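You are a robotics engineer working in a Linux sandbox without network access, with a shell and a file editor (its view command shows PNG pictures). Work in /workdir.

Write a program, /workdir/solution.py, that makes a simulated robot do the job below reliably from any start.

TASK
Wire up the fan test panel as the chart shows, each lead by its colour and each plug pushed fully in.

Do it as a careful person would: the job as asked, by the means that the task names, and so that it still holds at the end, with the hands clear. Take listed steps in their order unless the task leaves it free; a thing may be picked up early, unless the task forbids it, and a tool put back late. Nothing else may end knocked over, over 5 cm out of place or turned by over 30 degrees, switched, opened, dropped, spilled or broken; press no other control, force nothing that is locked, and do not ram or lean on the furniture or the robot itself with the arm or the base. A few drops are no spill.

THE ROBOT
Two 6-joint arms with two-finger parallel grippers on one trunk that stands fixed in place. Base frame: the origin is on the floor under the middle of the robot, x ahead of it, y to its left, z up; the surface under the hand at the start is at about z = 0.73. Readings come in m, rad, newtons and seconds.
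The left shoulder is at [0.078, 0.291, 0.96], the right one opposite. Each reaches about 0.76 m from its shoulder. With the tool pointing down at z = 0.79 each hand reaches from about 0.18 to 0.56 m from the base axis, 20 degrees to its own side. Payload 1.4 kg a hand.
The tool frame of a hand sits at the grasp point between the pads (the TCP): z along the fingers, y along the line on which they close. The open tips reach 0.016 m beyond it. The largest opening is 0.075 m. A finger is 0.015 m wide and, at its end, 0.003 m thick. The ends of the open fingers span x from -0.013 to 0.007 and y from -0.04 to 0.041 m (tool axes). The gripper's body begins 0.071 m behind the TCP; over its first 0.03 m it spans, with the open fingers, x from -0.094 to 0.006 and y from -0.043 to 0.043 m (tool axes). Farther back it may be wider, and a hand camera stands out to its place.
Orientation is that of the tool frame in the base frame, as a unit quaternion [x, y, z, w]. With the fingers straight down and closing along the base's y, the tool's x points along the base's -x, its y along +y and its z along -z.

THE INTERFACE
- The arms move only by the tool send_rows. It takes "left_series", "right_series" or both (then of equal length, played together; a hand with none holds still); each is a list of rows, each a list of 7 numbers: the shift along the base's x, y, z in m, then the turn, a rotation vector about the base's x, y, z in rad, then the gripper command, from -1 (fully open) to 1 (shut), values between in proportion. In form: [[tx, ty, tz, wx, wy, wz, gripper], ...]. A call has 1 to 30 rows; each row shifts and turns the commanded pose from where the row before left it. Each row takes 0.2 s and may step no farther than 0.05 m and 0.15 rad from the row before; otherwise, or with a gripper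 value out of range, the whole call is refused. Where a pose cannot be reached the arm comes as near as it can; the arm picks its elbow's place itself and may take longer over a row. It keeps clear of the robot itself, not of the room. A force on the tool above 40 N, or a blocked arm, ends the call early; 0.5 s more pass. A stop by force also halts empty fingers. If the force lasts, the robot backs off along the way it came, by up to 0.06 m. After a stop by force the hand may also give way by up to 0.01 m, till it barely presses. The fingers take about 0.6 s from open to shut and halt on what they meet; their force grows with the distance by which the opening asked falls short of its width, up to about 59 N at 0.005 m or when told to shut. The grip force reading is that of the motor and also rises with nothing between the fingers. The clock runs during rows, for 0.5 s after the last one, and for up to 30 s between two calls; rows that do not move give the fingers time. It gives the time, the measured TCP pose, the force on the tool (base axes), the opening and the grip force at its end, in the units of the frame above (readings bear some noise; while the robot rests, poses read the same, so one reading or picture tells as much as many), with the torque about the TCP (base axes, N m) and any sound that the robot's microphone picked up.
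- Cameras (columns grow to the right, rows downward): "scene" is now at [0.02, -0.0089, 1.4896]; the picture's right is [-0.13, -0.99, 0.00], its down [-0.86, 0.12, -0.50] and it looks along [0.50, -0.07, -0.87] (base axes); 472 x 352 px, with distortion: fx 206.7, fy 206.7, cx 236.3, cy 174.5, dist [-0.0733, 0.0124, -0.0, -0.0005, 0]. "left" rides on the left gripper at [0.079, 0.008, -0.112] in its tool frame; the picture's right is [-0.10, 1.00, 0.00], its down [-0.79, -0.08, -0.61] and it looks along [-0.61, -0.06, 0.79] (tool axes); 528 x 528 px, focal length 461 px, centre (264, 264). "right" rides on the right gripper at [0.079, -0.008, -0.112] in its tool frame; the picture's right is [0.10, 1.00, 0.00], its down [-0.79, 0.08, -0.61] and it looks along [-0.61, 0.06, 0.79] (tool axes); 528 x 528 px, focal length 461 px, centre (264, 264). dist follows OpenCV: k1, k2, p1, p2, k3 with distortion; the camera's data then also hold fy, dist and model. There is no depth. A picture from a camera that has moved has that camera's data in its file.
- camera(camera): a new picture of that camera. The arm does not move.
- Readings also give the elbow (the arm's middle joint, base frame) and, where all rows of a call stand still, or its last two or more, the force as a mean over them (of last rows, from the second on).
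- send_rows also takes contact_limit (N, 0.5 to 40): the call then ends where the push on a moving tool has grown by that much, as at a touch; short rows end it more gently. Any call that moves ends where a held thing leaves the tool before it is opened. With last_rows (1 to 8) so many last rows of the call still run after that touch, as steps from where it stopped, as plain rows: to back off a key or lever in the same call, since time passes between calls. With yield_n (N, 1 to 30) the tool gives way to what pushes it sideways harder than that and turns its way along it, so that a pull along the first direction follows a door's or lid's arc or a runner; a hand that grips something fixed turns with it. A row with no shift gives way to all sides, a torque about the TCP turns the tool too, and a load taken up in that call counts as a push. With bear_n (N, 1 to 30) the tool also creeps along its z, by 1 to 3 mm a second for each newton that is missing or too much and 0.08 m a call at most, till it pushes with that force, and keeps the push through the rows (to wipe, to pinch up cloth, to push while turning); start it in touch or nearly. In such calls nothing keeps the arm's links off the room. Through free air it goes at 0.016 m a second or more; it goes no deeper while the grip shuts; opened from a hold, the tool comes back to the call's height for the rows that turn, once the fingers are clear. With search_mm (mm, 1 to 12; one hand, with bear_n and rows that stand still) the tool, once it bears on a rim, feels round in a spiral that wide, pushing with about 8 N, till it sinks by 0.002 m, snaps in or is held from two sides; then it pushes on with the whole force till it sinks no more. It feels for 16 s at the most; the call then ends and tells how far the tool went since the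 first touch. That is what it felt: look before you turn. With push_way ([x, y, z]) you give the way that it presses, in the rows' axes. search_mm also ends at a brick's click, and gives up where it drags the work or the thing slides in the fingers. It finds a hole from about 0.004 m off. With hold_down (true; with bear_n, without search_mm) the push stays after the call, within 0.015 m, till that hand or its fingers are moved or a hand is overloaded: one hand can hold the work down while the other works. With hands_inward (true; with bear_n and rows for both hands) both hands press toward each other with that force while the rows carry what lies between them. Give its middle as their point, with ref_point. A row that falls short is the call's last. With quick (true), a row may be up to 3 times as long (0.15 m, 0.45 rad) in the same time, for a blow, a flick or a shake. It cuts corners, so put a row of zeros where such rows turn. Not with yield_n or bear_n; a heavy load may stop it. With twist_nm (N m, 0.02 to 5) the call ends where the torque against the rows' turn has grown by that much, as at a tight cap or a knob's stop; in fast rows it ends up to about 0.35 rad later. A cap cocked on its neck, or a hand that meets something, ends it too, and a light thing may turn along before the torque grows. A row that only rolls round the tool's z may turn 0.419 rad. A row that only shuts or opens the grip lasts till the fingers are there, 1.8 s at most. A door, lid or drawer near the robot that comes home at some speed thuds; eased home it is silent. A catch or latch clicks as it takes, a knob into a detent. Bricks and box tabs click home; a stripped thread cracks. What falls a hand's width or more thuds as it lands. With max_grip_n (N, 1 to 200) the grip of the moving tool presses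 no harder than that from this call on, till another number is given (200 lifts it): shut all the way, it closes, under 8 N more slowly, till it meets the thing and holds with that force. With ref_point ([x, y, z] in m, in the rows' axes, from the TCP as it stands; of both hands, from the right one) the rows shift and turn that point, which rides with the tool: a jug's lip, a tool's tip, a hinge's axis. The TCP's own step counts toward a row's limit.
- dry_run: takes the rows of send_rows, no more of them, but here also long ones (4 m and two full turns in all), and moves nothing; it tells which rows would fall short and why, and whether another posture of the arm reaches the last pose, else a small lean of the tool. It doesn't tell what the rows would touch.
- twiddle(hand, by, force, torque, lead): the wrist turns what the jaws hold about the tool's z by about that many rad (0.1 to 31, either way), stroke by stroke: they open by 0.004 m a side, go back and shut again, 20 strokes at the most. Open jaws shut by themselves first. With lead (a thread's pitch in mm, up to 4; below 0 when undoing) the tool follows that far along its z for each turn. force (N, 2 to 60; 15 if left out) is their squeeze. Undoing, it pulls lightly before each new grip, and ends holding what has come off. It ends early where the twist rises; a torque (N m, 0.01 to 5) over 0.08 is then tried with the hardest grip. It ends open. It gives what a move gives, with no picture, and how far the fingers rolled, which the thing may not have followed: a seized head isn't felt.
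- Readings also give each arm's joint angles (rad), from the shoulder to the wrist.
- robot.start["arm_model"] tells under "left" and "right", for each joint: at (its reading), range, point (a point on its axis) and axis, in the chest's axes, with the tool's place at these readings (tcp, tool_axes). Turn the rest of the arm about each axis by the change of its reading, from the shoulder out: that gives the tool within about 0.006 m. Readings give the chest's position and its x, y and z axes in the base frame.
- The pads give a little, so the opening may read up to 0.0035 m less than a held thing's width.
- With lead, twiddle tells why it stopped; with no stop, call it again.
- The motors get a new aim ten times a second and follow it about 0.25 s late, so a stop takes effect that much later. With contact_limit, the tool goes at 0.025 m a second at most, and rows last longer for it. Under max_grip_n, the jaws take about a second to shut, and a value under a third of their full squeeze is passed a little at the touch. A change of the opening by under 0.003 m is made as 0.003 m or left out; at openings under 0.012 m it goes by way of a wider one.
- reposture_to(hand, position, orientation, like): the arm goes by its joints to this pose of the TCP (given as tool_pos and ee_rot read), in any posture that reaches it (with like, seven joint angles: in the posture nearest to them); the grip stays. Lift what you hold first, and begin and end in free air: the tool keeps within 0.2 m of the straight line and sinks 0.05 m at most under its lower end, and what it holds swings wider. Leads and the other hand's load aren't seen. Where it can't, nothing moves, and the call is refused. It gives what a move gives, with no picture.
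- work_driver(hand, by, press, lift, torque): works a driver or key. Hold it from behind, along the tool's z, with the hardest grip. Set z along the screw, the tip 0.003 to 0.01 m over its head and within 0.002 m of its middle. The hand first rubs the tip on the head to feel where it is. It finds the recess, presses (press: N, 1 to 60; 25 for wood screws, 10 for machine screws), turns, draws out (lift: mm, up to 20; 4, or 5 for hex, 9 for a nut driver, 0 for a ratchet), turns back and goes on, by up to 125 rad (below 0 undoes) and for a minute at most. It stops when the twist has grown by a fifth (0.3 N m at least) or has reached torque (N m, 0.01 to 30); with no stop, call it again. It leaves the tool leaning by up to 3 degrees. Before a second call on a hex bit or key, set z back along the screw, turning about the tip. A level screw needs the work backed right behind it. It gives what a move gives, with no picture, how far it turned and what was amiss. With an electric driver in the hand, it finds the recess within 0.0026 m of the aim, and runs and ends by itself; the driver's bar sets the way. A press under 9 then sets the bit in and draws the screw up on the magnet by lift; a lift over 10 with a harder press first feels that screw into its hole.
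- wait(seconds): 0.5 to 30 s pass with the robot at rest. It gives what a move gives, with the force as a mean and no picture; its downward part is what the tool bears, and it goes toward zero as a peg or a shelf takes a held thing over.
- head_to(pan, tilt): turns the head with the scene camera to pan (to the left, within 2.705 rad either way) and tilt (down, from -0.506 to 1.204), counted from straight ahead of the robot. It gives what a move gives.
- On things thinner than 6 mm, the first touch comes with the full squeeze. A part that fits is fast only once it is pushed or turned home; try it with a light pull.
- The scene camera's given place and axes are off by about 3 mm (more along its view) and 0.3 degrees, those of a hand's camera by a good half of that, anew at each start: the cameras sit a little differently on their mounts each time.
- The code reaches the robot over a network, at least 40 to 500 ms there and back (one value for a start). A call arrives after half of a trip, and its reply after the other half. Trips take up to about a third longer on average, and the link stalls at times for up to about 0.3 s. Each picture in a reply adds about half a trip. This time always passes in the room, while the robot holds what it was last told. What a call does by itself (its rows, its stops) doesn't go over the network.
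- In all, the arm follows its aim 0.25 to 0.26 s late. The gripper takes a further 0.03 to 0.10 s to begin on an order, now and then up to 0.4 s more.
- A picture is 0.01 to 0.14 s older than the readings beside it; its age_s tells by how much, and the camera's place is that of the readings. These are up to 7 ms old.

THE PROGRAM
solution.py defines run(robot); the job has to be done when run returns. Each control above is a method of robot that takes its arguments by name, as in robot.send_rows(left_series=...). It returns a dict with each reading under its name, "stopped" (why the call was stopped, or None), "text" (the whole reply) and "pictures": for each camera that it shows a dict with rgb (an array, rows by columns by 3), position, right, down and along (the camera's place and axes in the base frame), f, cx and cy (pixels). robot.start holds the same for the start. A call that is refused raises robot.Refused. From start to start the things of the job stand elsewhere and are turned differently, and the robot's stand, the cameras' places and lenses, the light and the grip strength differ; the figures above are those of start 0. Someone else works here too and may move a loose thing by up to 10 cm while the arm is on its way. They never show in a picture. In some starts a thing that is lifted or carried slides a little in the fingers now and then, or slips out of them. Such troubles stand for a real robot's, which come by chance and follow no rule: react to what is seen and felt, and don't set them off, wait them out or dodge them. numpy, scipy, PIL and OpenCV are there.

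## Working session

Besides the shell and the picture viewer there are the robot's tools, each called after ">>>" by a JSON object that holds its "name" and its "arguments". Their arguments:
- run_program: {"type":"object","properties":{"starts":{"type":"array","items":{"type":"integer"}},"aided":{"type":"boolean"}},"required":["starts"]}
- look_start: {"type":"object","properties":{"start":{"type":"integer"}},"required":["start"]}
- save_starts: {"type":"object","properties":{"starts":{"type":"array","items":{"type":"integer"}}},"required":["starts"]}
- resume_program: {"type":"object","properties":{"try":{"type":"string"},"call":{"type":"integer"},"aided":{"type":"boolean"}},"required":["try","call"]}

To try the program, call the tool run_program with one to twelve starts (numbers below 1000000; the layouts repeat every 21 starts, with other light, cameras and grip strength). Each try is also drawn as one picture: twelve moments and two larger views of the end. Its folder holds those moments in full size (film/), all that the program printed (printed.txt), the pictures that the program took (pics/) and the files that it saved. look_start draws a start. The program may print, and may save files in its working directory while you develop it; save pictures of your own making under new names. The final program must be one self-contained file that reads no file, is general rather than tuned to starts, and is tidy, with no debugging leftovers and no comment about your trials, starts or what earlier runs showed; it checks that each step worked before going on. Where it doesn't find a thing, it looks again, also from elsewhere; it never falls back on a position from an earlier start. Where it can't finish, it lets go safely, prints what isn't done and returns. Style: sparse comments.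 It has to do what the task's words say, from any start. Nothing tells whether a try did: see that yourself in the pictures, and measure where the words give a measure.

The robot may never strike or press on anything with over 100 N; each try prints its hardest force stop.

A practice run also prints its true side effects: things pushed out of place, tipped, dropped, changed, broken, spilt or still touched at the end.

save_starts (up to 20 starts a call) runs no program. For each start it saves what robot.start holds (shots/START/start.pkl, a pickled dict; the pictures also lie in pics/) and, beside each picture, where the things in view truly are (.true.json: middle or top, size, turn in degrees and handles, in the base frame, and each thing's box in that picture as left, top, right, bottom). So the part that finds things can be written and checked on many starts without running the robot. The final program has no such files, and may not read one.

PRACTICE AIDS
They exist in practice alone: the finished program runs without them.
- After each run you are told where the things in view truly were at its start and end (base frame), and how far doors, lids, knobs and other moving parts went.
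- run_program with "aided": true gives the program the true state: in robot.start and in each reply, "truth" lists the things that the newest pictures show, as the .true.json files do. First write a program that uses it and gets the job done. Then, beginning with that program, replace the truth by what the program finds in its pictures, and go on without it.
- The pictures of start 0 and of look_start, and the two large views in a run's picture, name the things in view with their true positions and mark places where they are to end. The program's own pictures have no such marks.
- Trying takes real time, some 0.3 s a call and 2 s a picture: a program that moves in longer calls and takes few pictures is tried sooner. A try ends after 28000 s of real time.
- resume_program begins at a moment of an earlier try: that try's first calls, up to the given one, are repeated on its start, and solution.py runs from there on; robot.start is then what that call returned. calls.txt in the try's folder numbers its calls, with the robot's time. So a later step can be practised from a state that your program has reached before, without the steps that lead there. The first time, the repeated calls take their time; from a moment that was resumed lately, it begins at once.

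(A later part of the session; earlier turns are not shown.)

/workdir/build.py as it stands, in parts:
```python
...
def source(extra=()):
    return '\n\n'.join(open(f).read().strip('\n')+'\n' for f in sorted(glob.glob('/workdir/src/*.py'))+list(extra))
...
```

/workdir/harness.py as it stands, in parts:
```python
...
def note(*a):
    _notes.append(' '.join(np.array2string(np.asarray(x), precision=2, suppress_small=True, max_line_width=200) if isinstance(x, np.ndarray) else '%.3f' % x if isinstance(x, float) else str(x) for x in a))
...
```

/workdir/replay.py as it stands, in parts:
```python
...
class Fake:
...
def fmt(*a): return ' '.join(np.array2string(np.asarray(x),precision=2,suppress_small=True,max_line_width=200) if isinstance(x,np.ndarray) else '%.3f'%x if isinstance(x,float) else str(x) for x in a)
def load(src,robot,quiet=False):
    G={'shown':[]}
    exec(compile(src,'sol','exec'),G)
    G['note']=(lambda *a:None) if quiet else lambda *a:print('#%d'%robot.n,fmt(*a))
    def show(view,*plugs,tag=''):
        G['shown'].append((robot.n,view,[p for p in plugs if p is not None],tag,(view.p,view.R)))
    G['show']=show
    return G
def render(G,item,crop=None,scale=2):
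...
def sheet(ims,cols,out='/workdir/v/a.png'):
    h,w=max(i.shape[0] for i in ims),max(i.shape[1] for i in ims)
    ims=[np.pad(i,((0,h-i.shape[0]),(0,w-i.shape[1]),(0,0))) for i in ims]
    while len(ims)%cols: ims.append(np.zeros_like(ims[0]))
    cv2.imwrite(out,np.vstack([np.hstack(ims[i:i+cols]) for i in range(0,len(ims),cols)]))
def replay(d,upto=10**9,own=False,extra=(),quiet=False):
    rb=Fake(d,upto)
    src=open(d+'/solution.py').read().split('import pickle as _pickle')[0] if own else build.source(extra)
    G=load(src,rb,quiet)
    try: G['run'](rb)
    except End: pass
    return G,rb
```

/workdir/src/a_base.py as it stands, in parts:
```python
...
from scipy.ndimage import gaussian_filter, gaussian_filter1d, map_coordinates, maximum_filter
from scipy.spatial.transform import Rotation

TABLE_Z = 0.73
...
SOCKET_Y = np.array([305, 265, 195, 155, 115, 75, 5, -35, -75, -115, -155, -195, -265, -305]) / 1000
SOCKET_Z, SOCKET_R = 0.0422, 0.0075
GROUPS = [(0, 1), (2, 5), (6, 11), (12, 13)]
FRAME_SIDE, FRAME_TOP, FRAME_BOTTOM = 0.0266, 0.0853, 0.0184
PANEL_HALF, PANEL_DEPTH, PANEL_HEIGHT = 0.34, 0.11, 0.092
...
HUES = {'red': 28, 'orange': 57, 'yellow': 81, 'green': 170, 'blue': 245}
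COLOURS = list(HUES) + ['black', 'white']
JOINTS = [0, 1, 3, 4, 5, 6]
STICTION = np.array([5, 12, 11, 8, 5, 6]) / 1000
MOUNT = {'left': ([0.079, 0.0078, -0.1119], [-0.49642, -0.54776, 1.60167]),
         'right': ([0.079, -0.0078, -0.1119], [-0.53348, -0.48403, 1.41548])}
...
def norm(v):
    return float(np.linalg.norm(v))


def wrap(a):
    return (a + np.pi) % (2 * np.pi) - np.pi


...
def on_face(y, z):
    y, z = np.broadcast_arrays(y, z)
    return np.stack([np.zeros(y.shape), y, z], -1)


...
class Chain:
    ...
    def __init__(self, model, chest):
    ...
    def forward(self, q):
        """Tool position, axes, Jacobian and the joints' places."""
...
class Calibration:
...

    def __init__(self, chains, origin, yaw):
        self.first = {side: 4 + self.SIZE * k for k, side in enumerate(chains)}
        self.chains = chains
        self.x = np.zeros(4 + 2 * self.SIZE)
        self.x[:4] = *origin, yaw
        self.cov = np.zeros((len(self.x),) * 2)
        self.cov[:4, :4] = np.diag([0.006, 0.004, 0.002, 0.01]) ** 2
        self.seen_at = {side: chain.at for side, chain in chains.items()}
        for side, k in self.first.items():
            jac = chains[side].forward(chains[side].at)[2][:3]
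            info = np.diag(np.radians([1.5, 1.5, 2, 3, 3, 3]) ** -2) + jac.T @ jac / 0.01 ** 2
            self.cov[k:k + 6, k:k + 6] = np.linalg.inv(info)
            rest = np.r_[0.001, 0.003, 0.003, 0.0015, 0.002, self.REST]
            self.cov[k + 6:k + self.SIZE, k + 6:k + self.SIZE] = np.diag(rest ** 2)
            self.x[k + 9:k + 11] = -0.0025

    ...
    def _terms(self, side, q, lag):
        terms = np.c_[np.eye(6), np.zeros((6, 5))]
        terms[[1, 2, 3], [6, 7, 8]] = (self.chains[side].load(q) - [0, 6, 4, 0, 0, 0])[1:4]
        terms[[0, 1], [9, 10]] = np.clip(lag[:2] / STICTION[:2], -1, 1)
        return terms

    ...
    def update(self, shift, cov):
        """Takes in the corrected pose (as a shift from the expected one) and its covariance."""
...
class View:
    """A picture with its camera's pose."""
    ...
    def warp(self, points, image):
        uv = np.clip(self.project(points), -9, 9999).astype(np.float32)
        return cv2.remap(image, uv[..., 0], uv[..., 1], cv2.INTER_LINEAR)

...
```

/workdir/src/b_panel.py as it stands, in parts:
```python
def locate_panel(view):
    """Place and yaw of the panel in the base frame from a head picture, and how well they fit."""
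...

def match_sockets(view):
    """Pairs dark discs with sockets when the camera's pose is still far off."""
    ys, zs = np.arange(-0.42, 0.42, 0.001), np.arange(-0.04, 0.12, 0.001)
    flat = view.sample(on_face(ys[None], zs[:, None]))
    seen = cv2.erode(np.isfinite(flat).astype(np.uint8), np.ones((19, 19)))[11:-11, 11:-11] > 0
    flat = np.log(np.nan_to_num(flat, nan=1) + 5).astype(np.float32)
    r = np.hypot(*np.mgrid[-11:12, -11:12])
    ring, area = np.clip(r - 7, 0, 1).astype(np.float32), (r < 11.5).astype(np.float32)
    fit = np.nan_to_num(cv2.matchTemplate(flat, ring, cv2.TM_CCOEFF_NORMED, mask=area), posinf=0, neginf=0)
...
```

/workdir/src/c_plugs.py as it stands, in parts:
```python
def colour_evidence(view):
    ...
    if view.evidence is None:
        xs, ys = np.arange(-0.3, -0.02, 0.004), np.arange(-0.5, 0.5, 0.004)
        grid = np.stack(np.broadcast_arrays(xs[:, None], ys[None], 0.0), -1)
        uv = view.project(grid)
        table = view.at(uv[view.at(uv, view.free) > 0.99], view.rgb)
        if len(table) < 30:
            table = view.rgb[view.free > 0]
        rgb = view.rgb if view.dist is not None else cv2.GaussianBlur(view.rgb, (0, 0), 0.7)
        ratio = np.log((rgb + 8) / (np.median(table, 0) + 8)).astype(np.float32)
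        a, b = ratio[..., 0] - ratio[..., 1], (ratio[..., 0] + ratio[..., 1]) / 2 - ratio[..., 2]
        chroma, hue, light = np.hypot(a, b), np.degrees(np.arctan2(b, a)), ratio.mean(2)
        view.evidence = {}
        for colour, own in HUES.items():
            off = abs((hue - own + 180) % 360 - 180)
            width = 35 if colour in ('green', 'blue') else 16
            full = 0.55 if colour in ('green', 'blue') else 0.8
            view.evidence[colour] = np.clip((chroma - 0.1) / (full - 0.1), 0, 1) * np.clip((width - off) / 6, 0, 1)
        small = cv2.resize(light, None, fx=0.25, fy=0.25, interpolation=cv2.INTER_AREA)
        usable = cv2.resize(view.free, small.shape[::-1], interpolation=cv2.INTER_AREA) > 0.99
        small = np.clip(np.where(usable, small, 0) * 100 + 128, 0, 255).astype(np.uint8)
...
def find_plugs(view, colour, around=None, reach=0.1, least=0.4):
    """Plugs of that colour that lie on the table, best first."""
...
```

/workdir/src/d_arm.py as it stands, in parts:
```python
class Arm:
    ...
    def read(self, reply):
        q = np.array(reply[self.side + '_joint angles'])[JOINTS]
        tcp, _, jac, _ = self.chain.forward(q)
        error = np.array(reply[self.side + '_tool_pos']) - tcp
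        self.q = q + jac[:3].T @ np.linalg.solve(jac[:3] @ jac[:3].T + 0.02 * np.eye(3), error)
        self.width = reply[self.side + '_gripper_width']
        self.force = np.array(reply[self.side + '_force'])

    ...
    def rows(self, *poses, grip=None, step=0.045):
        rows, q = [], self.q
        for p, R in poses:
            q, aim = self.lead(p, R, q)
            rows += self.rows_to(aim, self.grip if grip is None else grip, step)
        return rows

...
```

>>> {"name": "run_program", "arguments": {"starts": [2,10], "aided": true}}

```text
start 2: the program ran to its end; ended at 135 s after 145 calls; force stops 0; side effects: none; picture: runs/007_start2/film.png
truly, at the start (base frame, m): yellow test lead middle [0.346, 0.46, 0.733]; yellow test plug middle [0.48, 0.452, 0.736], turned -108.0 degrees; yellow test plug middle [0.46, 0.387, 0.736], turned -108.0 degrees; red test lead middle [0.316, 0.264, 0.733]; red test plug middle [0.449, 0.288, 0.736], turned -94.0 degrees; red test plug middle [0.444, 0.22, 0.736], turned -94.0 degrees; green test lead middle [0.266, 0.125, 0.734]; green test plug middle [0.401, 0.137, 0.736], turned -100.0 degrees; green test plug middle [0.39, 0.07, 0.736], turned -102.0 degrees; black test lead middle [0.347, 0.082, 0.733]; black test plug middle [0.482, 0.069, 0.736], turned -110.0 degrees; black test plug middle [0.458, 0.006, 0.736], turned -110.0 degrees; white test lead middle [0.35, -0.074, 0.733]; white test plug middle [0.479, -0.033, 0.736], turned -87.0 degrees; white test plug middle [0.482, -0.101, 0.736], turned -87.0 degrees; blue test lead middle [0.3, -0.278, 0.733]
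truly, at the end (base frame, m): red test lead middle [0.316, 0.264, 0.733]; red test plug middle [0.449, 0.288, 0.736], turned -94.0 degrees; red test plug middle [0.444, 0.22, 0.736], turned -94.0 degrees; green test lead middle [0.266, 0.125, 0.734]; green test plug middle [0.401, 0.137, 0.736], turned -100.0 degrees; green test plug middle [0.39, 0.07, 0.736], turned -102.0 degrees; black test lead middle [0.347, 0.082, 0.733]; black test plug middle [0.482, 0.069, 0.736], turned -110.0 degrees; black test plug middle [0.458, 0.006, 0.736], turned -110.0 degrees; white test lead middle [0.35, -0.074, 0.733]; white test plug middle [0.479, -0.033, 0.736], turned -87.0 degrees; white test plug middle [0.482, -0.101, 0.736], turned -87.0 degrees; blue test lead middle [0.3, -0.278, 0.733]; blue test plug middle [0.439, -0.264, 0.736], turned -61.0 degrees; orange test lead middle [0.229, -0.371, 0.732]; orange test plug middle [0.35, -0.312, 0.736], turned -79.0 degrees

start 10: the program ran to its end; ended at 124 s after 145 calls; force stops 0; side effects: none; picture: runs/007_start10/film.png
truly, at the start (base frame, m): yellow test lead middle [0.308, 0.44, 0.733]; yellow test plug middle [0.443, 0.441, 0.736], turned -104.0 degrees; yellow test plug middle [0.426, 0.375, 0.736], turned -104.0 degrees; red test lead middle [0.317, 0.209, 0.733]; red test plug middle [0.403, 0.313, 0.736], turned -54.0 degrees; red test plug middle [0.442, 0.258, 0.736], turned -54.0 degrees; green test lead middle [0.292, 0.136, 0.734]; green test plug middle [0.419, 0.183, 0.737], turned -82.0 degrees; green test plug middle [0.426, 0.116, 0.736], turned -85.0 degrees; black test lead middle [0.275, -0.049, 0.734]; black test plug middle [0.385, -0.001, 0.736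], turned -93.0 degrees; black test plug middle [0.423, -0.071, 0.736], turned -86.0 degrees; white test lead middle [0.254, -0.065, 0.733]; white test plug middle [0.386, -0.037, 0.736], turned -92.0 degrees; white test plug middle [0.383, -0.105, 0.736], turned -92.0 degrees; blue test lead middle [0.275, -0.162, 0.733]
truly, at the end (base frame, m): yellow test lead middle [0.308, 0.44, 0.733]; yellow test plug middle [0.426, 0.375, 0.736], turned -104.0 degrees; red test lead middle [0.317, 0.209, 0.733]; red test plug middle [0.403, 0.313, 0.736], turned -54.0 degrees; red test plug middle [0.442, 0.258, 0.736], turned -54.0 degrees; green test lead middle [0.292, 0.136, 0.734]; green test plug middle [0.419, 0.183, 0.737], turned -82.0 degrees; green test plug middle [0.426, 0.116, 0.736], turned -85.0 degrees; black test lead middle [0.275, -0.049, 0.734]; black test plug middle [0.385, -0.001, 0.736], turned -93.0 degrees; black test plug middle [0.423, -0.071, 0.736], turned -86.0 degrees; white test lead middle [0.254, -0.065, 0.733]; white test plug middle [0.386, -0.037, 0.736], turned -92.0 degrees; white test plug middle [0.383, -0.105, 0.736], turned -92.0 degrees; blue test lead middle [0.275, -0.162, 0.733]; blue test plug middle [0.408, -0.139, 0.736], turned -95.0 degrees
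```

```bash
cd /workdir; cat > r3.py <<'E'
from replay import *
D=[]
for d in ('runs/007_start2','runs/007_start10'):
    G,rb=replay(d,own=True,quiet=True)
    for side in ('left','right'):
        a=G['Arm'](rb,side); rows=[]
        for n,v,_,tag,_ in G['shown']:
            if tag and tag[0]==side and v.registered:
                own=np.array([-.03,0,.035])
                p,R,J,_=a.chain.forward(tag[1])
                Jt=J[:3]+np.cross(J[3:].T,R@own).T
                rows.append((v.tool[0]+v.tool[1]@own-p-R@own,G['rotvec'](v.tool[1]@R.T),tag[1],tag[2],Jt,J[3:]))
        D.append([np.array(x) for x in zip(*rows)]); print(d,side,len(rows))
pickle.dump(D,open('back.pkl','wb'))
E
python3 r3.py; cat > g17.py <<'E'
import pickle,numpy as np
np.set_printoptions(suppress=True,linewidth=200,precision=2)
D=pickle.load(open('back.pkl','rb')); S=np.array([5,12,11,8,5,6])/1000
e,w,q,aim,Jt,Jw=D[0]
print(np.c_[(e-e.mean(0))*1000,(w-w.mean(0))*1000,(q-q[0])*1000,(aim-q)[:,:3]*1000][:30])
def play(q,B):
    b=np.zeros(6); out=[]
    for dq in np.diff(q,axis=0,prepend=q[:1]):
        b=np.clip(b-dq,-B,B); out.append(b/B)
    return np.array(out)
for name,f in [('none',lambda q,a:0*q),('lagclip',lambda q,a:np.clip((a-q)/S,-1,1)),('lag',lambda q,a:(a-q)/S)]+[('play%g'%B,lambda q,a,B=B:play(q,B/1000)) for B in (.5,1,1.5,2,2.5,3,4)]:
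    for e,w,q,aim,Jt,Jw in D:
        s=f(q,aim)[4:]; y=np.c_[e,w*.1][4:]; A=np.concatenate([Jt,Jw*.1],1)[4:]*s[:,None,:]
        A=A-A.mean(0); y=y-y.mean(0)
        c=np.linalg.lstsq(A.reshape(-1,6),y.ravel(),rcond=None)[0]
        print(name,c*1000,((A@c-y).std(0)*1000)[:3])
E
python3 g17.py
```

```text
runs/007_start2 left 44
runs/007_start2 right 44
runs/007_start10 left 44
runs/007_start10 right 44
[[  0.35   1.18   0.01   0.35  -2.36   3.86   0.     0.     0.     0.     0.     0.     4.78   5.72  -6.47]
 [  0.49   1.21   0.48   0.08  -2.11   3.75   1.54   5.03   0.55  -1.5   -0.51  -1.43   5.75   6.69  -1.52]
 [  0.72   1.42   0.39  -0.27  -1.46   3.43   5.31  10.95   1.13   0.81  -0.36  -1.53   4.47   6.77   3.39]
 [  0.67   1.36   0.3   -0.52  -1.44   3.54   7.4   14.06   1.66   1.49  -0.3   -2.     4.88   9.66   8.36]
 [  0.79   1.42   0.38  -0.24  -1.64   3.14   8.05  20.95   6.48  -0.51  -5.1   -7.19   6.73   8.77   9.04]
 [  0.29   0.81   0.11   0.04  -0.97   1.39   7.15  21.09   5.54  -0.22  -4.51  -7.14   0.9   -0.14   0.94]
 [  0.59   0.99   0.36   0.15  -1.21   2.47   7.69  21.22  -1.08  -1.1   -4.99 -10.01   2.87   5.74   2.06]
 [  0.62   1.03   0.45   0.23  -1.25   2.94   7.97  22.43  -2.34  -1.15  -5.   -10.01   5.08  10.53  -2.18]
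 [  0.33   1.04  -0.2    0.03  -0.42   2.84   8.41  21.79  -7.16  -6.24  -2.95  -9.93   2.15   5.17  -2.86]
 [ -0.16   0.06  -0.2    0.24   0.11   1.59   6.35  22.38 -18.35  -4.83  -3.26 -10.42   1.7   -1.43   2.84]
 [ -0.66  -0.78  -0.36   0.45   0.66   0.07   4.71  22.45 -19.74  -3.93  -1.69  -9.     0.84  -7.5   -1.28]
 [ -0.49  -0.54  -0.11   0.25   0.15  -0.28   4.95  22.84 -19.91  -4.26  -2.19  -9.2   -0.23  -0.39   0.17]
 [ -0.53  -0.94  -0.19   0.78   0.35  -1.32   3.8   22.17 -22.57  -1.    -4.    -9.12  -1.59  -5.72  -2.67]
 [ -0.6   -1.16  -0.53   0.78   0.71  -2.36   3.29  21.12 -26.68   5.13  -3.34  -7.3   -3.57 -10.67  -4.07]
 [ -0.67  -1.28  -0.7    0.74   0.86  -2.74   1.89  20.52 -27.16   5.43  -3.63  -7.68  -4.67 -16.06   1.92]
 [ -0.6   -1.56  -0.51   1.16   0.83  -2.39  -3.82  13.35 -21.65   4.11  -9.77  -6.23  -1.46 -14.89   1.91]
 [ -0.47  -0.52  -0.76   1.26   1.06  -1.23  -2.01   8.55 -20.06   5.83  -9.54  -2.87  -0.78 -16.1    5.82]
 [ -0.32  -0.43  -0.35   0.45   0.43  -0.66  -1.66   9.35 -20.     5.49  -9.17  -3.41  -0.35  -0.8   -0.06]
 [ -0.04   0.35  -0.     0.33   0.09   0.81   0.13  10.57 -19.93  -1.    -8.72  -2.82   0.37   3.98   5.37]
 [  0.53   0.49   0.31  -0.51  -0.39   1.76   0.78  10.32 -16.62  -1.59  -8.69  -3.79   2.21  10.23   7.56]
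 [  0.37   0.84   0.2   -1.04  -0.27   2.36   1.53  15.01 -10.84  -2.33  -7.91  -8.13   3.96  11.54   7.28]
 [  0.57   1.23   0.27  -0.88  -0.15   2.28   4.48  22.37  -5.07  -5.71  -3.74  -7.15   3.51  10.18   7.01]
 [  0.67   1.15   0.43  -1.21  -0.2    2.23   5.3   30.37  -4.47  -7.03  -3.69 -11.35   5.2    8.18  11.91]
 [  0.35   0.85   0.08  -0.43   0.38   1.1    4.55  29.92  -4.82  -7.09  -3.6  -10.85   0.75   0.44   0.35]
 [  0.26   0.51   0.19  -0.45   0.04   0.51   3.94  30.23  -4.86  -7.25  -3.61 -10.96  -1.15   6.14  -5.11]
 [ -0.23  -1.12   0.19  -0.15  -0.38  -1.     0.22  30.17  -4.58  -7.58  -9.87 -17.76   0.08  12.2  -10.89]
 [ -0.17  -0.73   0.5   -0.73  -0.59  -1.23   1.43  35.07  -6.78  -7.53  -8.46 -17.19  -3.63  13.3  -14.19]
 [ -0.44  -1.61   0.45  -0.65  -0.21  -2.56  -0.92  46.05 -21.99   5.41  -9.41 -18.38  -3.78   8.32  -4.48]
 [ -0.35  -1.14   0.19  -0.22   0.17  -2.46  -1.76  45.59 -26.37   7.8  -12.83 -24.51  -5.44   2.78  -5.6 ]
 [ -0.12  -0.4    0.08  -0.11   0.37  -1.59  -0.44  45.47 -26.74   7.92 -12.61 -24.14  -1.33   0.12   0.37]]
none [0. 0. 0. 0. 0. 0.] [0.5  0.98 0.38]
none [0. 0. 0. 0. 0. 0.] [0.46 1.   0.19]
none [0. 0. 0. 0. 0. 0.] [0.36 0.9  0.22]
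none [0. 0. 0. 0. 0. 0.] [0.54 1.07 0.48]
lagclip [-3.5  -1.   -0.23 -0.44 -1.9  -0.54] [0.24 0.55 0.17]
lagclip [-4.35 -0.32 -0.14 -0.43 -1.6  -0.7 ] [0.3  0.56 0.21]
lagclip [-3.4  -0.6  -0.2  -0.34 -2.   -0.66] [0.24 0.64 0.16]
lagclip [-3.84 -1.25 -0.15 -0.38 -1.7   0.05] [0.3  0.68 0.24]
lag [-3.32 -0.86 -0.26 -0.36 -1.57 -0.46] [0.24 0.56 0.17]
lag [-4.18 -0.29 -0.14 -0.41 -1.47 -0.6 ] [0.29 0.57 0.21]
lag [-2.93 -0.53 -0.23 -0.35 -1.07 -0.51] [0.22 0.64 0.15]
lag [-3.76 -1.07 -0.15 -0.04 -1.71 -0.02] [0.31 0.66 0.25]
play0.5 [ 1.26  0.72  0.07 -0.15  0.09  0.52] [0.37 0.84 0.21]
play0.5 [1.66 0.2  0.28 0.08 0.12 0.53] [0.36 0.67 0.19]
play0.5 [1.84 0.45 0.19 0.08 0.75 0.44] [0.22 0.55 0.12]
play0.5 [ 1.53  0.74  0.   -0.06  0.65  0.16] [0.41 0.89 0.33]
play1 [ 1.81  0.8   0.21 -0.07 -0.11  0.61] [0.29 0.68 0.19]
play1 [ 1.99  0.14  0.34  0.09 -0.24  0.64] [0.32 0.51 0.2 ]
play1 [2.05 0.43 0.3  0.1  1.15 0.45] [0.21 0.47 0.12]
play1 [ 1.97  0.99  0.   -0.06 -0.07  0.05] [0.33 0.79 0.21]
play1.5 [2.29 0.83 0.39 0.07 0.13 0.6 ] [0.22 0.48 0.22]
play1.5 [ 2.29  0.09  0.36  0.1  -0.13  0.61] [0.28 0.34 0.2 ]
play1.5 [2.2  0.37 0.35 0.12 1.1  0.53] [0.18 0.38 0.14]
play1.5 [ 2.3   1.07  0.13  0.18 -0.02  0.06] [0.27 0.68 0.19]
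play2 [2.47 0.74 0.46 0.15 0.18 0.62] [0.2  0.33 0.25]
play2 [2.49 0.06 0.37 0.09 0.13 0.57] [0.24 0.2  0.21]
play2 [2.41 0.32 0.35 0.13 1.35 0.51] [0.15 0.26 0.15]
play2 [2.63 1.09 0.25 0.35 0.03 0.06] [0.21 0.54 0.22]
play2.5 [2.62 0.64 0.47 0.13 0.36 0.63] [0.19 0.21 0.28]
play2.5 [2.64 0.05 0.38 0.08 0.54 0.52] [0.21 0.14 0.21]
play2.5 [2.62 0.27 0.38 0.16 1.38 0.46] [0.15 0.16 0.15]
play2.5 [2.96 1.06 0.32 0.42 0.2  0.05] [0.17 0.38 0.26]
play3 [2.83 0.56 0.47 0.1  0.5  0.62] [0.19 0.19 0.29]
play3 [2.83 0.05 0.38 0.07 1.19 0.42] [0.2  0.21 0.22]
play3 [2.8  0.25 0.39 0.2  1.57 0.38] [0.16 0.15 0.16]
play3 [3.27 0.99 0.36 0.46 0.24 0.05] [0.14 0.22 0.29]
play4 [2.95 0.48 0.5  0.1  0.72 0.57] [0.23 0.42 0.3 ]
play4 [2.94 0.05 0.37 0.1  1.99 0.28] [0.22 0.4  0.23]
play4 [2.98 0.2  0.39 0.23 1.95 0.27] [0.2  0.35 0.17]
play4 [3.41 0.86 0.39 0.56 0.1  0.03] [0.18 0.25 0.33]
```

```bash
cd /workdir; cat > g18.py <<'E'
from replay import *
G=load(build.source(),None); globals().update(G)
ims=[]
for d in ('runs/006_start0','runs/006_start2','runs/006_start10'):
    rb=Fake(d); pic=[r for n,k,r in rb.log if n=='camera'][0]['pictures']['scene']; pic['rgb']=cv2.imread(pic['file'])[...,::-1]
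    v=View(pic); sc,O,yaw=locate_panel(v)
    ys,zs=np.arange(.45,-.45,-.001),np.arange(.6,0,-.001)
    grid=on_face(ys[None],zs[:,None])+O+X*.25
    ims.append(v.warp(grid,v.rgb)[...,::-1].astype(np.uint8))
    if d[-1]=='2': ims.append(cv2.resize(pic['rgb'][...,::-1],None,fx=1.9,fy=1.7))
sheet(ims,2)
E
python3 g18.py
```

```text
(no output)
```

View /workdir/v/a.png

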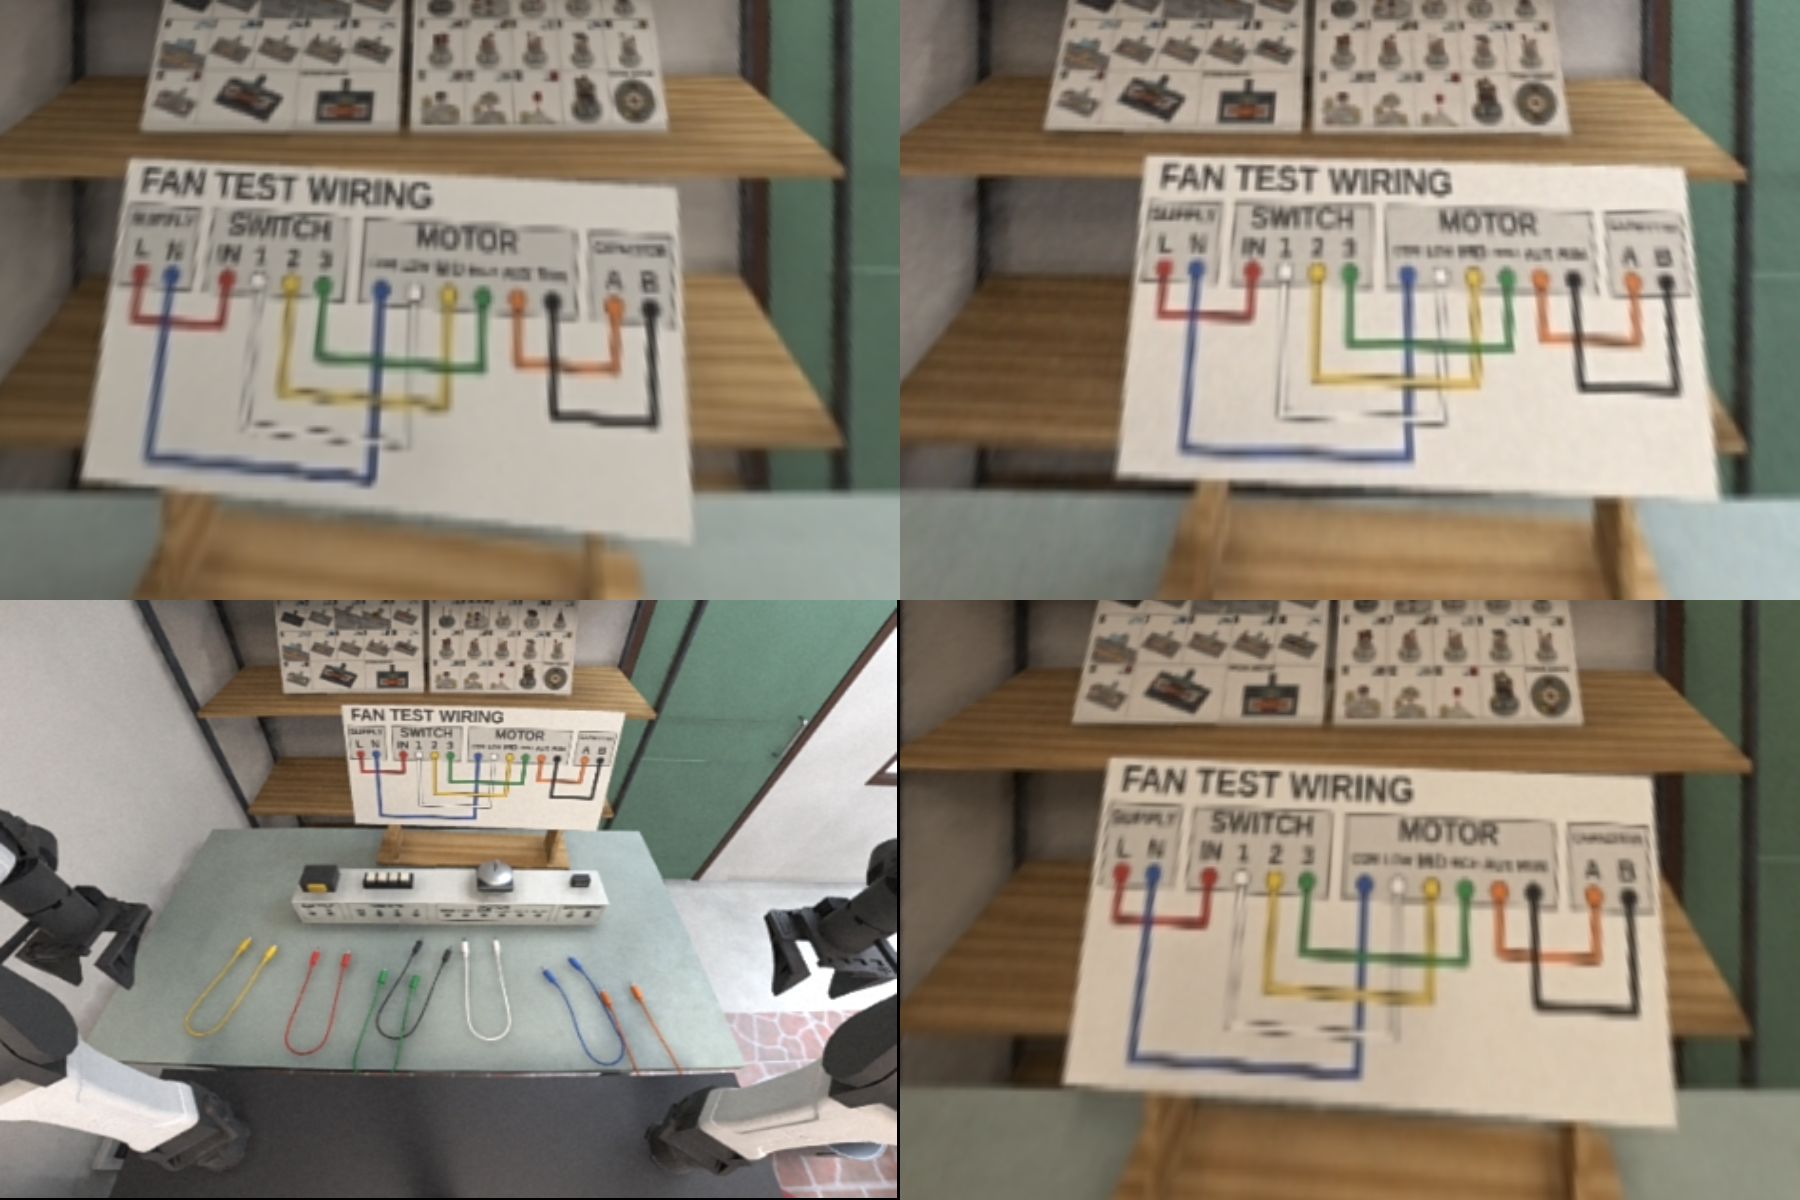

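```bash
cd /workdir; python3 - <<'E'
s=open('src/a_base.py').read()
s=s.replace("from scipy.spatial.transform import Rotation\n","from scipy.optimize import linear_sum_assignment\nfrom scipy.spatial.transform import Rotation\n")
s=s.replace("SOCKET_Z, SOCKET_R = 0.0422, 0.0075","SOCKET_Z, SOCKET_R = 0.042, 0.0075").replace("0.0266, 0.0853, 0.0184","0.0266, 0.0851, 0.0182")
s=s.replace("STICTION = np.array([5, 12, 11, 8, 5, 6]) / 1000\n","STICTION = np.array([5, 12, 9, 8, 5, 6]) / 1000\nSTIFFNESS = np.array([75, 75, 75, 10, 10, 10])\nPLAY = 0.0028\n")
s=s.replace("def __init__(self, chains, origin, yaw):","def __init__(self, chains):").replace("self.x[:4] = *origin, yaw","self.x[:3] = 0.5, 0, TABLE_Z")
s=s.replace("rest = np.r_[0.001, 0.003, 0.003, 0.0015, 0.002, self.REST]","rest = np.r_[0.001, 0.003, 0.003, 0.0004, 0.0005, self.REST]")
s=s.replace("self.x[k + 9:k + 11] = -0.0025","self.x[k + 9:k + 11] = PLAY, -0.0008")
s=s.replace("np.clip(lag[:2] / STICTION[:2], -1, 1)","slack").replace(", lag)",", slack)")
open('src/a_base.py','w').write(s)
s=open('src/b_panel.py').read()
s=s.replace("def match_sockets(view):",'''def log_colour(ratio):
    """Two chroma axes and the lightness of colours given as log ratios to their ground."""
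    r, g, b = np.moveaxis(ratio, -1, 0)
    return np.stack([r - g, (r + g) / 2 - b, (r + g + b) / 3], -1)


def read_chart(view):
    """The lead colour for each socket, from the row of dots on the chart behind the panel, or None."""
    step = 0.002
    ys, zs = np.arange(-0.65, 0.65, step), np.arange(0.1, 0.55, step)
    flat = cv2.GaussianBlur(view.warp(on_face(ys[None], zs[:, None]) + 0.25 * X, view.rgb), (0, 0), 1)
    paper = cv2.morphologyEx(flat, cv2.MORPH_CLOSE, np.ones((5, 17)))
    colour = log_colour(np.log((flat + 8) / (paper + 8)))
    ink = np.minimum(np.linalg.norm(colour[..., :2], axis=-1), 1.0).astype(np.float32)
    spots = np.pad(ink - np.maximum(np.roll(ink, 8, 1), np.roll(ink, -8, 1)), 200)
    best = (-1,)
    for scale, slope in itertools.product(np.arange(0.7, 1.0, 0.01), np.arange(-0.2, 0.201, 0.02)):
        offsets = np.round(np.outer(SOCKET_Y * scale / step, [slope, 1])).astype(int)
        score = sum(spots[200 + i:200 + i + len(zs), 200 + j:200 + j + len(ys)] for i, j in offsets)
        if score.max() > best[0]:
            best = score.max(), offsets + np.unravel_index(score.argmax(), score.shape)
    rows, columns = np.clip(best[1], 2, np.array(ink.shape) - 3).T
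    around = np.array([colour[rows + i, columns + j] for i in (-1, 0, 1) for j in (-1, 0, 1)])
    a, b, light = np.median(around, 0).T
    chroma, hue = np.hypot(a, b), np.arctan2(b, a)
    costs = [abs(wrap(hue - np.radians(own))) + 3 * np.maximum(0.4 - chroma, 0) for own in HUES.values()]
    costs += [2 * np.maximum(chroma - 0.15, 0) + np.maximum(sign * (light + middle), 0) * 2
              for sign, middle in ((1, 0.7), (-1, 0.35))]
    costs = np.repeat(costs, 2, 0).T
    sockets, slots = linear_sum_assignment(costs ** 2)
    note('chart', best[0], costs[sockets, slots], np.degrees(hue).round(), chroma, light)
    return [COLOURS[k // 2] for k in slots] if costs[sockets, slots].max() < 0.6 else None


def match_sockets(view):''')
open('src/b_panel.py','w').write(s)
s=open('src/c_plugs.py').read()
s=s.replace("""        ratio = np.log((rgb + 8) / (np.median(table, 0) + 8)).astype(np.float32)
        a, b = ratio[..., 0] - ratio[..., 1], (ratio[..., 0] + ratio[..., 1]) / 2 - ratio[..., 2]
        chroma, hue, light = np.hypot(a, b), np.degrees(np.arctan2(b, a)), ratio.mean(2)
""","""        ratio = np.log((rgb + 8) / (np.median(table, 0) + 8)).astype(np.float32)
        a, b, light = np.moveaxis(log_colour(ratio), -1, 0)
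        chroma, hue = np.hypot(a, b), np.degrees(np.arctan2(b, a))
""")
open('src/c_plugs.py','w').write(s)
E
cat > g19.py <<'E'
from replay import *
import json,time
G=load(build.source(),None,quiet=True); globals().update(G)
REF='red blue red white yellow green blue white yellow green orange black orange black'.split()
pics=[]
for d in ('runs/006_start0','runs/006_start2','runs/006_start10'):
    rb=Fake(d); pic=[r for n,k,r in rb.log if n=='camera'][0]['pictures']['scene']; pic['rgb']=cv2.imread(pic['file'])[...,::-1]; pics.append((d,pic))
for s in range(20): pics.append((s,pickle.load(open(f'shots/{s}/start.pkl','rb'))['pictures']['scene']))
ims=[]
for d,pic in pics:
    v=View(pic); sc,O,yaw=locate_panel(v); v.p=v.p-O
    G['note']=(lambda *a:print(fmt(*a))) if isinstance(d,str) else lambda *a:None
    t=time.time(); c=read_chart(v); print(d,round(sc,2),O,c==REF if c else None,round(time.time()-t,1))
    if isinstance(d,str) or d in (3,4,5):
        P=[]
        for col in COLOURS:
            f=find_plugs(v,col,least=.15)[:4]; P+=f[:2]; print('   ',col,[(round(p.score,2),(p.middle[:2]*1000).round().tolist(),round(np.degrees(p.yaw))) for p in f])
        ims.append(render(G,(0,v,P,'',(v.p,v.R)),(60,130,420,300),3))
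sheet(ims,2)
E
python3 g19.py
```

```text
chart 4.643626 [0.02 0.   0.03 0.   0.02 0.38 0.12 0.   0.01 0.03 0.06 0.   0.05 0.  ] [  29. -115.   30. -139.   82.  167. -114. -129.   82.  169.   53.   10.   54.    9.] [0.49 0.47 0.66 0.02 0.55 0.29 0.37 0.04 0.56 0.4  0.66 0.02 0.63 0.01] [-0.54 -0.62 -0.65 -0.01 -0.24 -0.5  -0.56 -0.07 -0.28 -0.65 -0.42 -1.18 -0.41 -0.78]
runs/006_start0 0.27 [0.56 0.   0.73] True 0.6
    red [(0.83, [-88.0, 264.0], -20), (0.77, [-76.0, 318.0], 20), (0.5, [-154.0, 296.0], 170), (0.34, [-182.0, 316.0], 140)]
    orange [(0.75, [-140.0, -402.0], 30), (0.73, [-174.0, -342.0], 30), (0.6, [-82.0, 326.0], 20), (0.51, [-106.0, 314.0], -150)]
    yellow [(0.86, [12.0, 458.0], 30), (0.83, [48.0, 400.0], 30), (0.53, [120.0, 348.0], 0), (0.24, [-154.0, 378.0], -150)]
    green [(0.7, [-58.0, 172.0], -20), (0.69, [-86.0, 124.0], -20), (0.16, [-58.0, 204.0], 90), (0.16, [-110.0, 102.0], -140)]
    blue [(0.9, [-176.0, -216.0], 10), (0.86, [-144.0, -280.0], 10), (0.28, [-270.0, -228.0], 10), (0.26, [-344.0, -248.0], -160)]
    black [(0.94, [-82.0, -720.0], 0), (0.93, [-182.0, -674.0], 130), (0.92, [-376.0, 498.0], 100), (0.9, [122.0, 364.0], -170)]
    white [(0.98, [-126.0, -688.0], 160), (0.94, [-104.0, -698.0], -30), (0.9, [-22.0, -720.0], -10), (0.89, [-142.0, -168.0], 30)]
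chart 5.6967883 [0.01 0.03 0.03 0.   0.03 0.04 0.02 0.   0.01 0.01 0.04 0.   0.07 0.  ] [  28. -113.   30.    0.   82.  168. -114.    0.   82.  171.   55.   30.   53.   39.] [0.66 0.47 0.73 0.   0.6  0.44 0.55 0.   0.56 0.44 0.64 0.03 0.55 0.03] [-0.67 -0.64 -0.67  0.   -0.24 -0.63 -0.63  0.   -0.23 -0.63 -0.41 -1.18 -0.39 -0.89]
runs/006_start2 0.27 [ 0.55 -0.    0.73] True 0.7
    red [(0.86, [-100.0, 292.0], 0), (0.85, [-106.0, 224.0], 0), (0.3, [-288.0, 308.0], 180), (0.26, [-278.0, 230.0], 180)]
    orange [(0.75, [-194.0, -378.0], 0), (0.56, [-206.0, -314.0], 180), (0.29, [124.0, 356.0], 0), (0.17, [-192.0, -410.0], -90)]
    yellow [(0.79, [-90.0, 394.0], -10), (0.76, [-70.0, 460.0], -10), (0.62, [122.0, 348.0], 0), (0.27, [-258.0, 516.0], 180)]
    green [(0.8, [-152.0, 140.0], -10), (0.79, [-164.0, 74.0], -10), (0.23, [-290.0, 94.0], 0), (0.22, [-320.0, 94.0], 180)]
    blue [(0.85, [-150.0, -206.0], 30), (0.85, [-116.0, -266.0], 30), (0.3, [-334.0, -306.0], -60), (0.24, [-324.0, -256.0], -160)]
    black [(1.04, [-372.0, 510.0], 90), (1.0, [160.0, -640.0], 140), (0.97, [-372.0, 484.0], -100), (0.92, [-192.0, -684.0], 130)]
    white [(1.0, [-392.0, 482.0], 60), (0.91, [-148.0, -692.0], 150), (0.91, [-70.0, -34.0], 0), (0.88, [-64.0, -102.0], 0)]
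chart 6.004506 [0.05 0.03 0.05 0.   0.06 0.17 0.09 0.   0.05 0.09 0.03 0.   0.02 0.  ] [  31. -113.   31.    0.   84.  162. -110.    0.   84.  165.   55.   55.   56.   61.] [0.75 0.55 0.82 0.   0.66 0.39 0.48 0.   0.62 0.46 0.73 0.07 0.67 0.07] [-0.67 -0.67 -0.73  0.   -0.25 -0.62 -0.61  0.   -0.24 -0.65 -0.44 -1.11 -0.43 -0.94]
runs/006_start10 0.27 [0.5  0.05 0.73] True 0.8
    red [(0.91, [-96.0, 266.0], 40), (0.89, [-56.0, 208.0], 30), (0.31, [-138.0, 146.0], -140), (0.29, [-252.0, 156.0], -140)]
    orange [(0.84, [42.0, -392.0], 0), (0.82, [48.0, -460.0], 0), (0.21, [118.0, 366.0], 30), (0.2, [42.0, -362.0], 90)]
    yellow [(0.85, [-76.0, 328.0], -10), (0.81, [-58.0, 394.0], -10), (0.66, [110.0, 352.0], -170), (0.29, [-236.0, 440.0], 170)]
    green [(0.86, [-82.0, 134.0], 10), (0.8, [-76.0, 66.0], 10), (0.19, [-202.0, 122.0], 0), (0.19, [-114.0, 152.0], 140)]
    blue [(0.95, [-92.0, -190.0], 0), (0.9, [-96.0, -260.0], -10), (0.27, [-276.0, -172.0], 180), (0.24, [-264.0, -250.0], 180)]
    black [(0.95, [-78.0, -124.0], 0), (0.95, [-12.0, 696.0], 30), (0.93, [-326.0, 454.0], 100), (0.92, [124.0, 378.0], -170)]
    white [(1.02, [-118.0, -156.0], 0), (0.99, [-118.0, -88.0], 0), (0.94, [-348.0, 418.0], 50), (0.94, [-64.0, 658.0], -160)]
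0 0.15 [0.56 0.   0.73] True 0.4
1 0.25 [ 0.5  -0.05  0.73] True 0.4
2 0.21 [ 0.55 -0.    0.73] True 0.4
3 0.25 [0.54 0.14 0.73] True 0.4
    red [(0.88, [-82.0, 284.0], -10), (0.68, [-104.0, 222.0], 0), (0.39, [-134.0, 226.0], 170), (0.31, [-276.0, 238.0], 170)]
    orange [(0.89, [-60.0, -324.0], 0), (0.87, [-56.0, -256.0], 0), (0.6, [-222.0, 308.0], 170), (0.57, [-200.0, 304.0], -10)]
    yellow [(0.89, [-62.0, 400.0], 40), (0.52, [-38.0, 334.0], 30), (0.26, [-228.0, 374.0], 180), (0.25, [-200.0, 376.0], 0)]
    green [(0.82, [-114.0, 74.0], -10), (0.81, [-104.0, 142.0], -10), (0.18, [-144.0, 54.0], -140), (0.18, [-108.0, 172.0], 90)]
    blue [(0.93, [-132.0, -278.0], 30), (0.85, [-166.0, -224.0], 40), (0.3, [-264.0, -378.0], -140), (0.3, [-318.0, -326.0], -150)]
    black [(1.03, [-62.0, -574.0], 150), (1.01, [-52.0, -480.0], 160), (1.0, [-358.0, 358.0], 90), (0.98, [0.0, 452.0], 180)]
    white [(1.07, [40.0, -524.0], 0), (1.04, [128.0, -698.0], -30), (0.97, [-52.0, -616.0], -40), (0.97, [8.0, -522.0], 180)]
4 0.22 [0.55 0.05 0.73] True 0.4
    red [(0.9, [-86.0, 262.0], -30), (0.85, [-126.0, 206.0], -30), (0.3, [-284.0, 300.0], 140), (0.3, [-160.0, 310.0], 140)]
    orange [(0.88, [-126.0, -338.0], -10), (0.87, [-144.0, -404.0], -20), (0.6, [-190.0, 332.0], -30), (0.56, [-214.0, 346.0], 150)]
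    yellow [(0.87, [-166.0, 334.0], -10), (0.32, [-328.0, 448.0], 170), (0.29, [-206.0, 416.0], -10), (0.26, [-316.0, 364.0], -20)]
    green [(0.86, [-88.0, 78.0], -10), (0.85, [-74.0, 146.0], -10), (0.2, [-104.0, 126.0], -140), (0.19, [-74.0, 176.0], 90)]
    blue [(0.97, [-130.0, -278.0], -30), (0.95, [-92.0, -220.0], -30), (0.3, [-302.0, -166.0], -90), (0.28, [-202.0, -146.0], -30)]
    black [(0.92, [-104.0, -48.0], -20), (0.89, [-126.0, -704.0], 140), (0.89, [-364.0, 438.0], 90), (0.89, [-80.0, 16.0], -20)]
    white [(1.07, [-22.0, 226.0], 0), (0.96, [-94.0, -156.0], 0), (0.93, [-116.0, -96.0], 0), (0.9, [106.0, 418.0], -160)]
5 0.27 [0.55 0.15 0.73] None 0.4
    red [(0.95, [-174.0, 180.0], 0), (0.95, [-184.0, 112.0], 0), (0.48, [-344.0, 198.0], 180), (0.45, [-318.0, 198.0], 0)]
    orange [(0.97, [-156.0, -402.0], -10), (0.96, [-148.0, -334.0], -10), (0.34, [-260.0, -394.0], 180), (0.34, [-226.0, -392.0], 0)]
    yellow [(0.91, [-166.0, 318.0], -10), (0.9, [-156.0, 386.0], -10), (0.43, [-342.0, 414.0], 180), (0.37, [-346.0, 340.0], 170)]
    green [(0.92, [-72.0, 154.0], 0), (0.92, [-72.0, 222.0], 0), (0.27, [-266.0, 220.0], -170), (0.24, [-240.0, 146.0], 180)]
    blue [(0.99, [-122.0, -296.0], 0), (0.99, [-130.0, -226.0], 0), (0.43, [-304.0, -222.0], 180), (0.42, [-312.0, -296.0], 180)]
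    black [(1.03, [-134.0, 542.0], 20), (1.01, [-18.0, 250.0], 0), (1.01, [-158.0, 532.0], -150), (1.0, [-364.0, 342.0], -100)]
    white [(1.08, [48.0, -530.0], 0), (1.06, [16.0, -526.0], 180), (1.0, [118.0, -692.0], -30), (0.96, [-86.0, -134.0], 30)]
6 0.17 [0.55 0.16 0.73] True 0.4
7 0.24 [0.55 0.14 0.73] True 0.4
8 0.22 [0.56 0.05 0.73] True 0.4
9 0.22 [0.5  0.05 0.73] None 0.4
10 0.27 [0.5  0.05 0.73] True 0.6
11 0.24 [0.56 0.15 0.73] True 0.5
12 0.28 [0.55 0.05 0.73] True 0.5
13 0.18 [0.55 0.26 0.73] True 0.5
14 0.2 [0.55 0.1  0.73] True 0.5
15 0.22 [0.55 0.05 0.73] True 0.5
16 0.24 [0.55 0.2  0.73] True 0.4
17 0.15 [0.56 0.05 0.73] True 0.4
18 0.25 [0.55 0.09 0.73] True 0.4
19 0.26 [0.56 0.2  0.73] None 0.4
```

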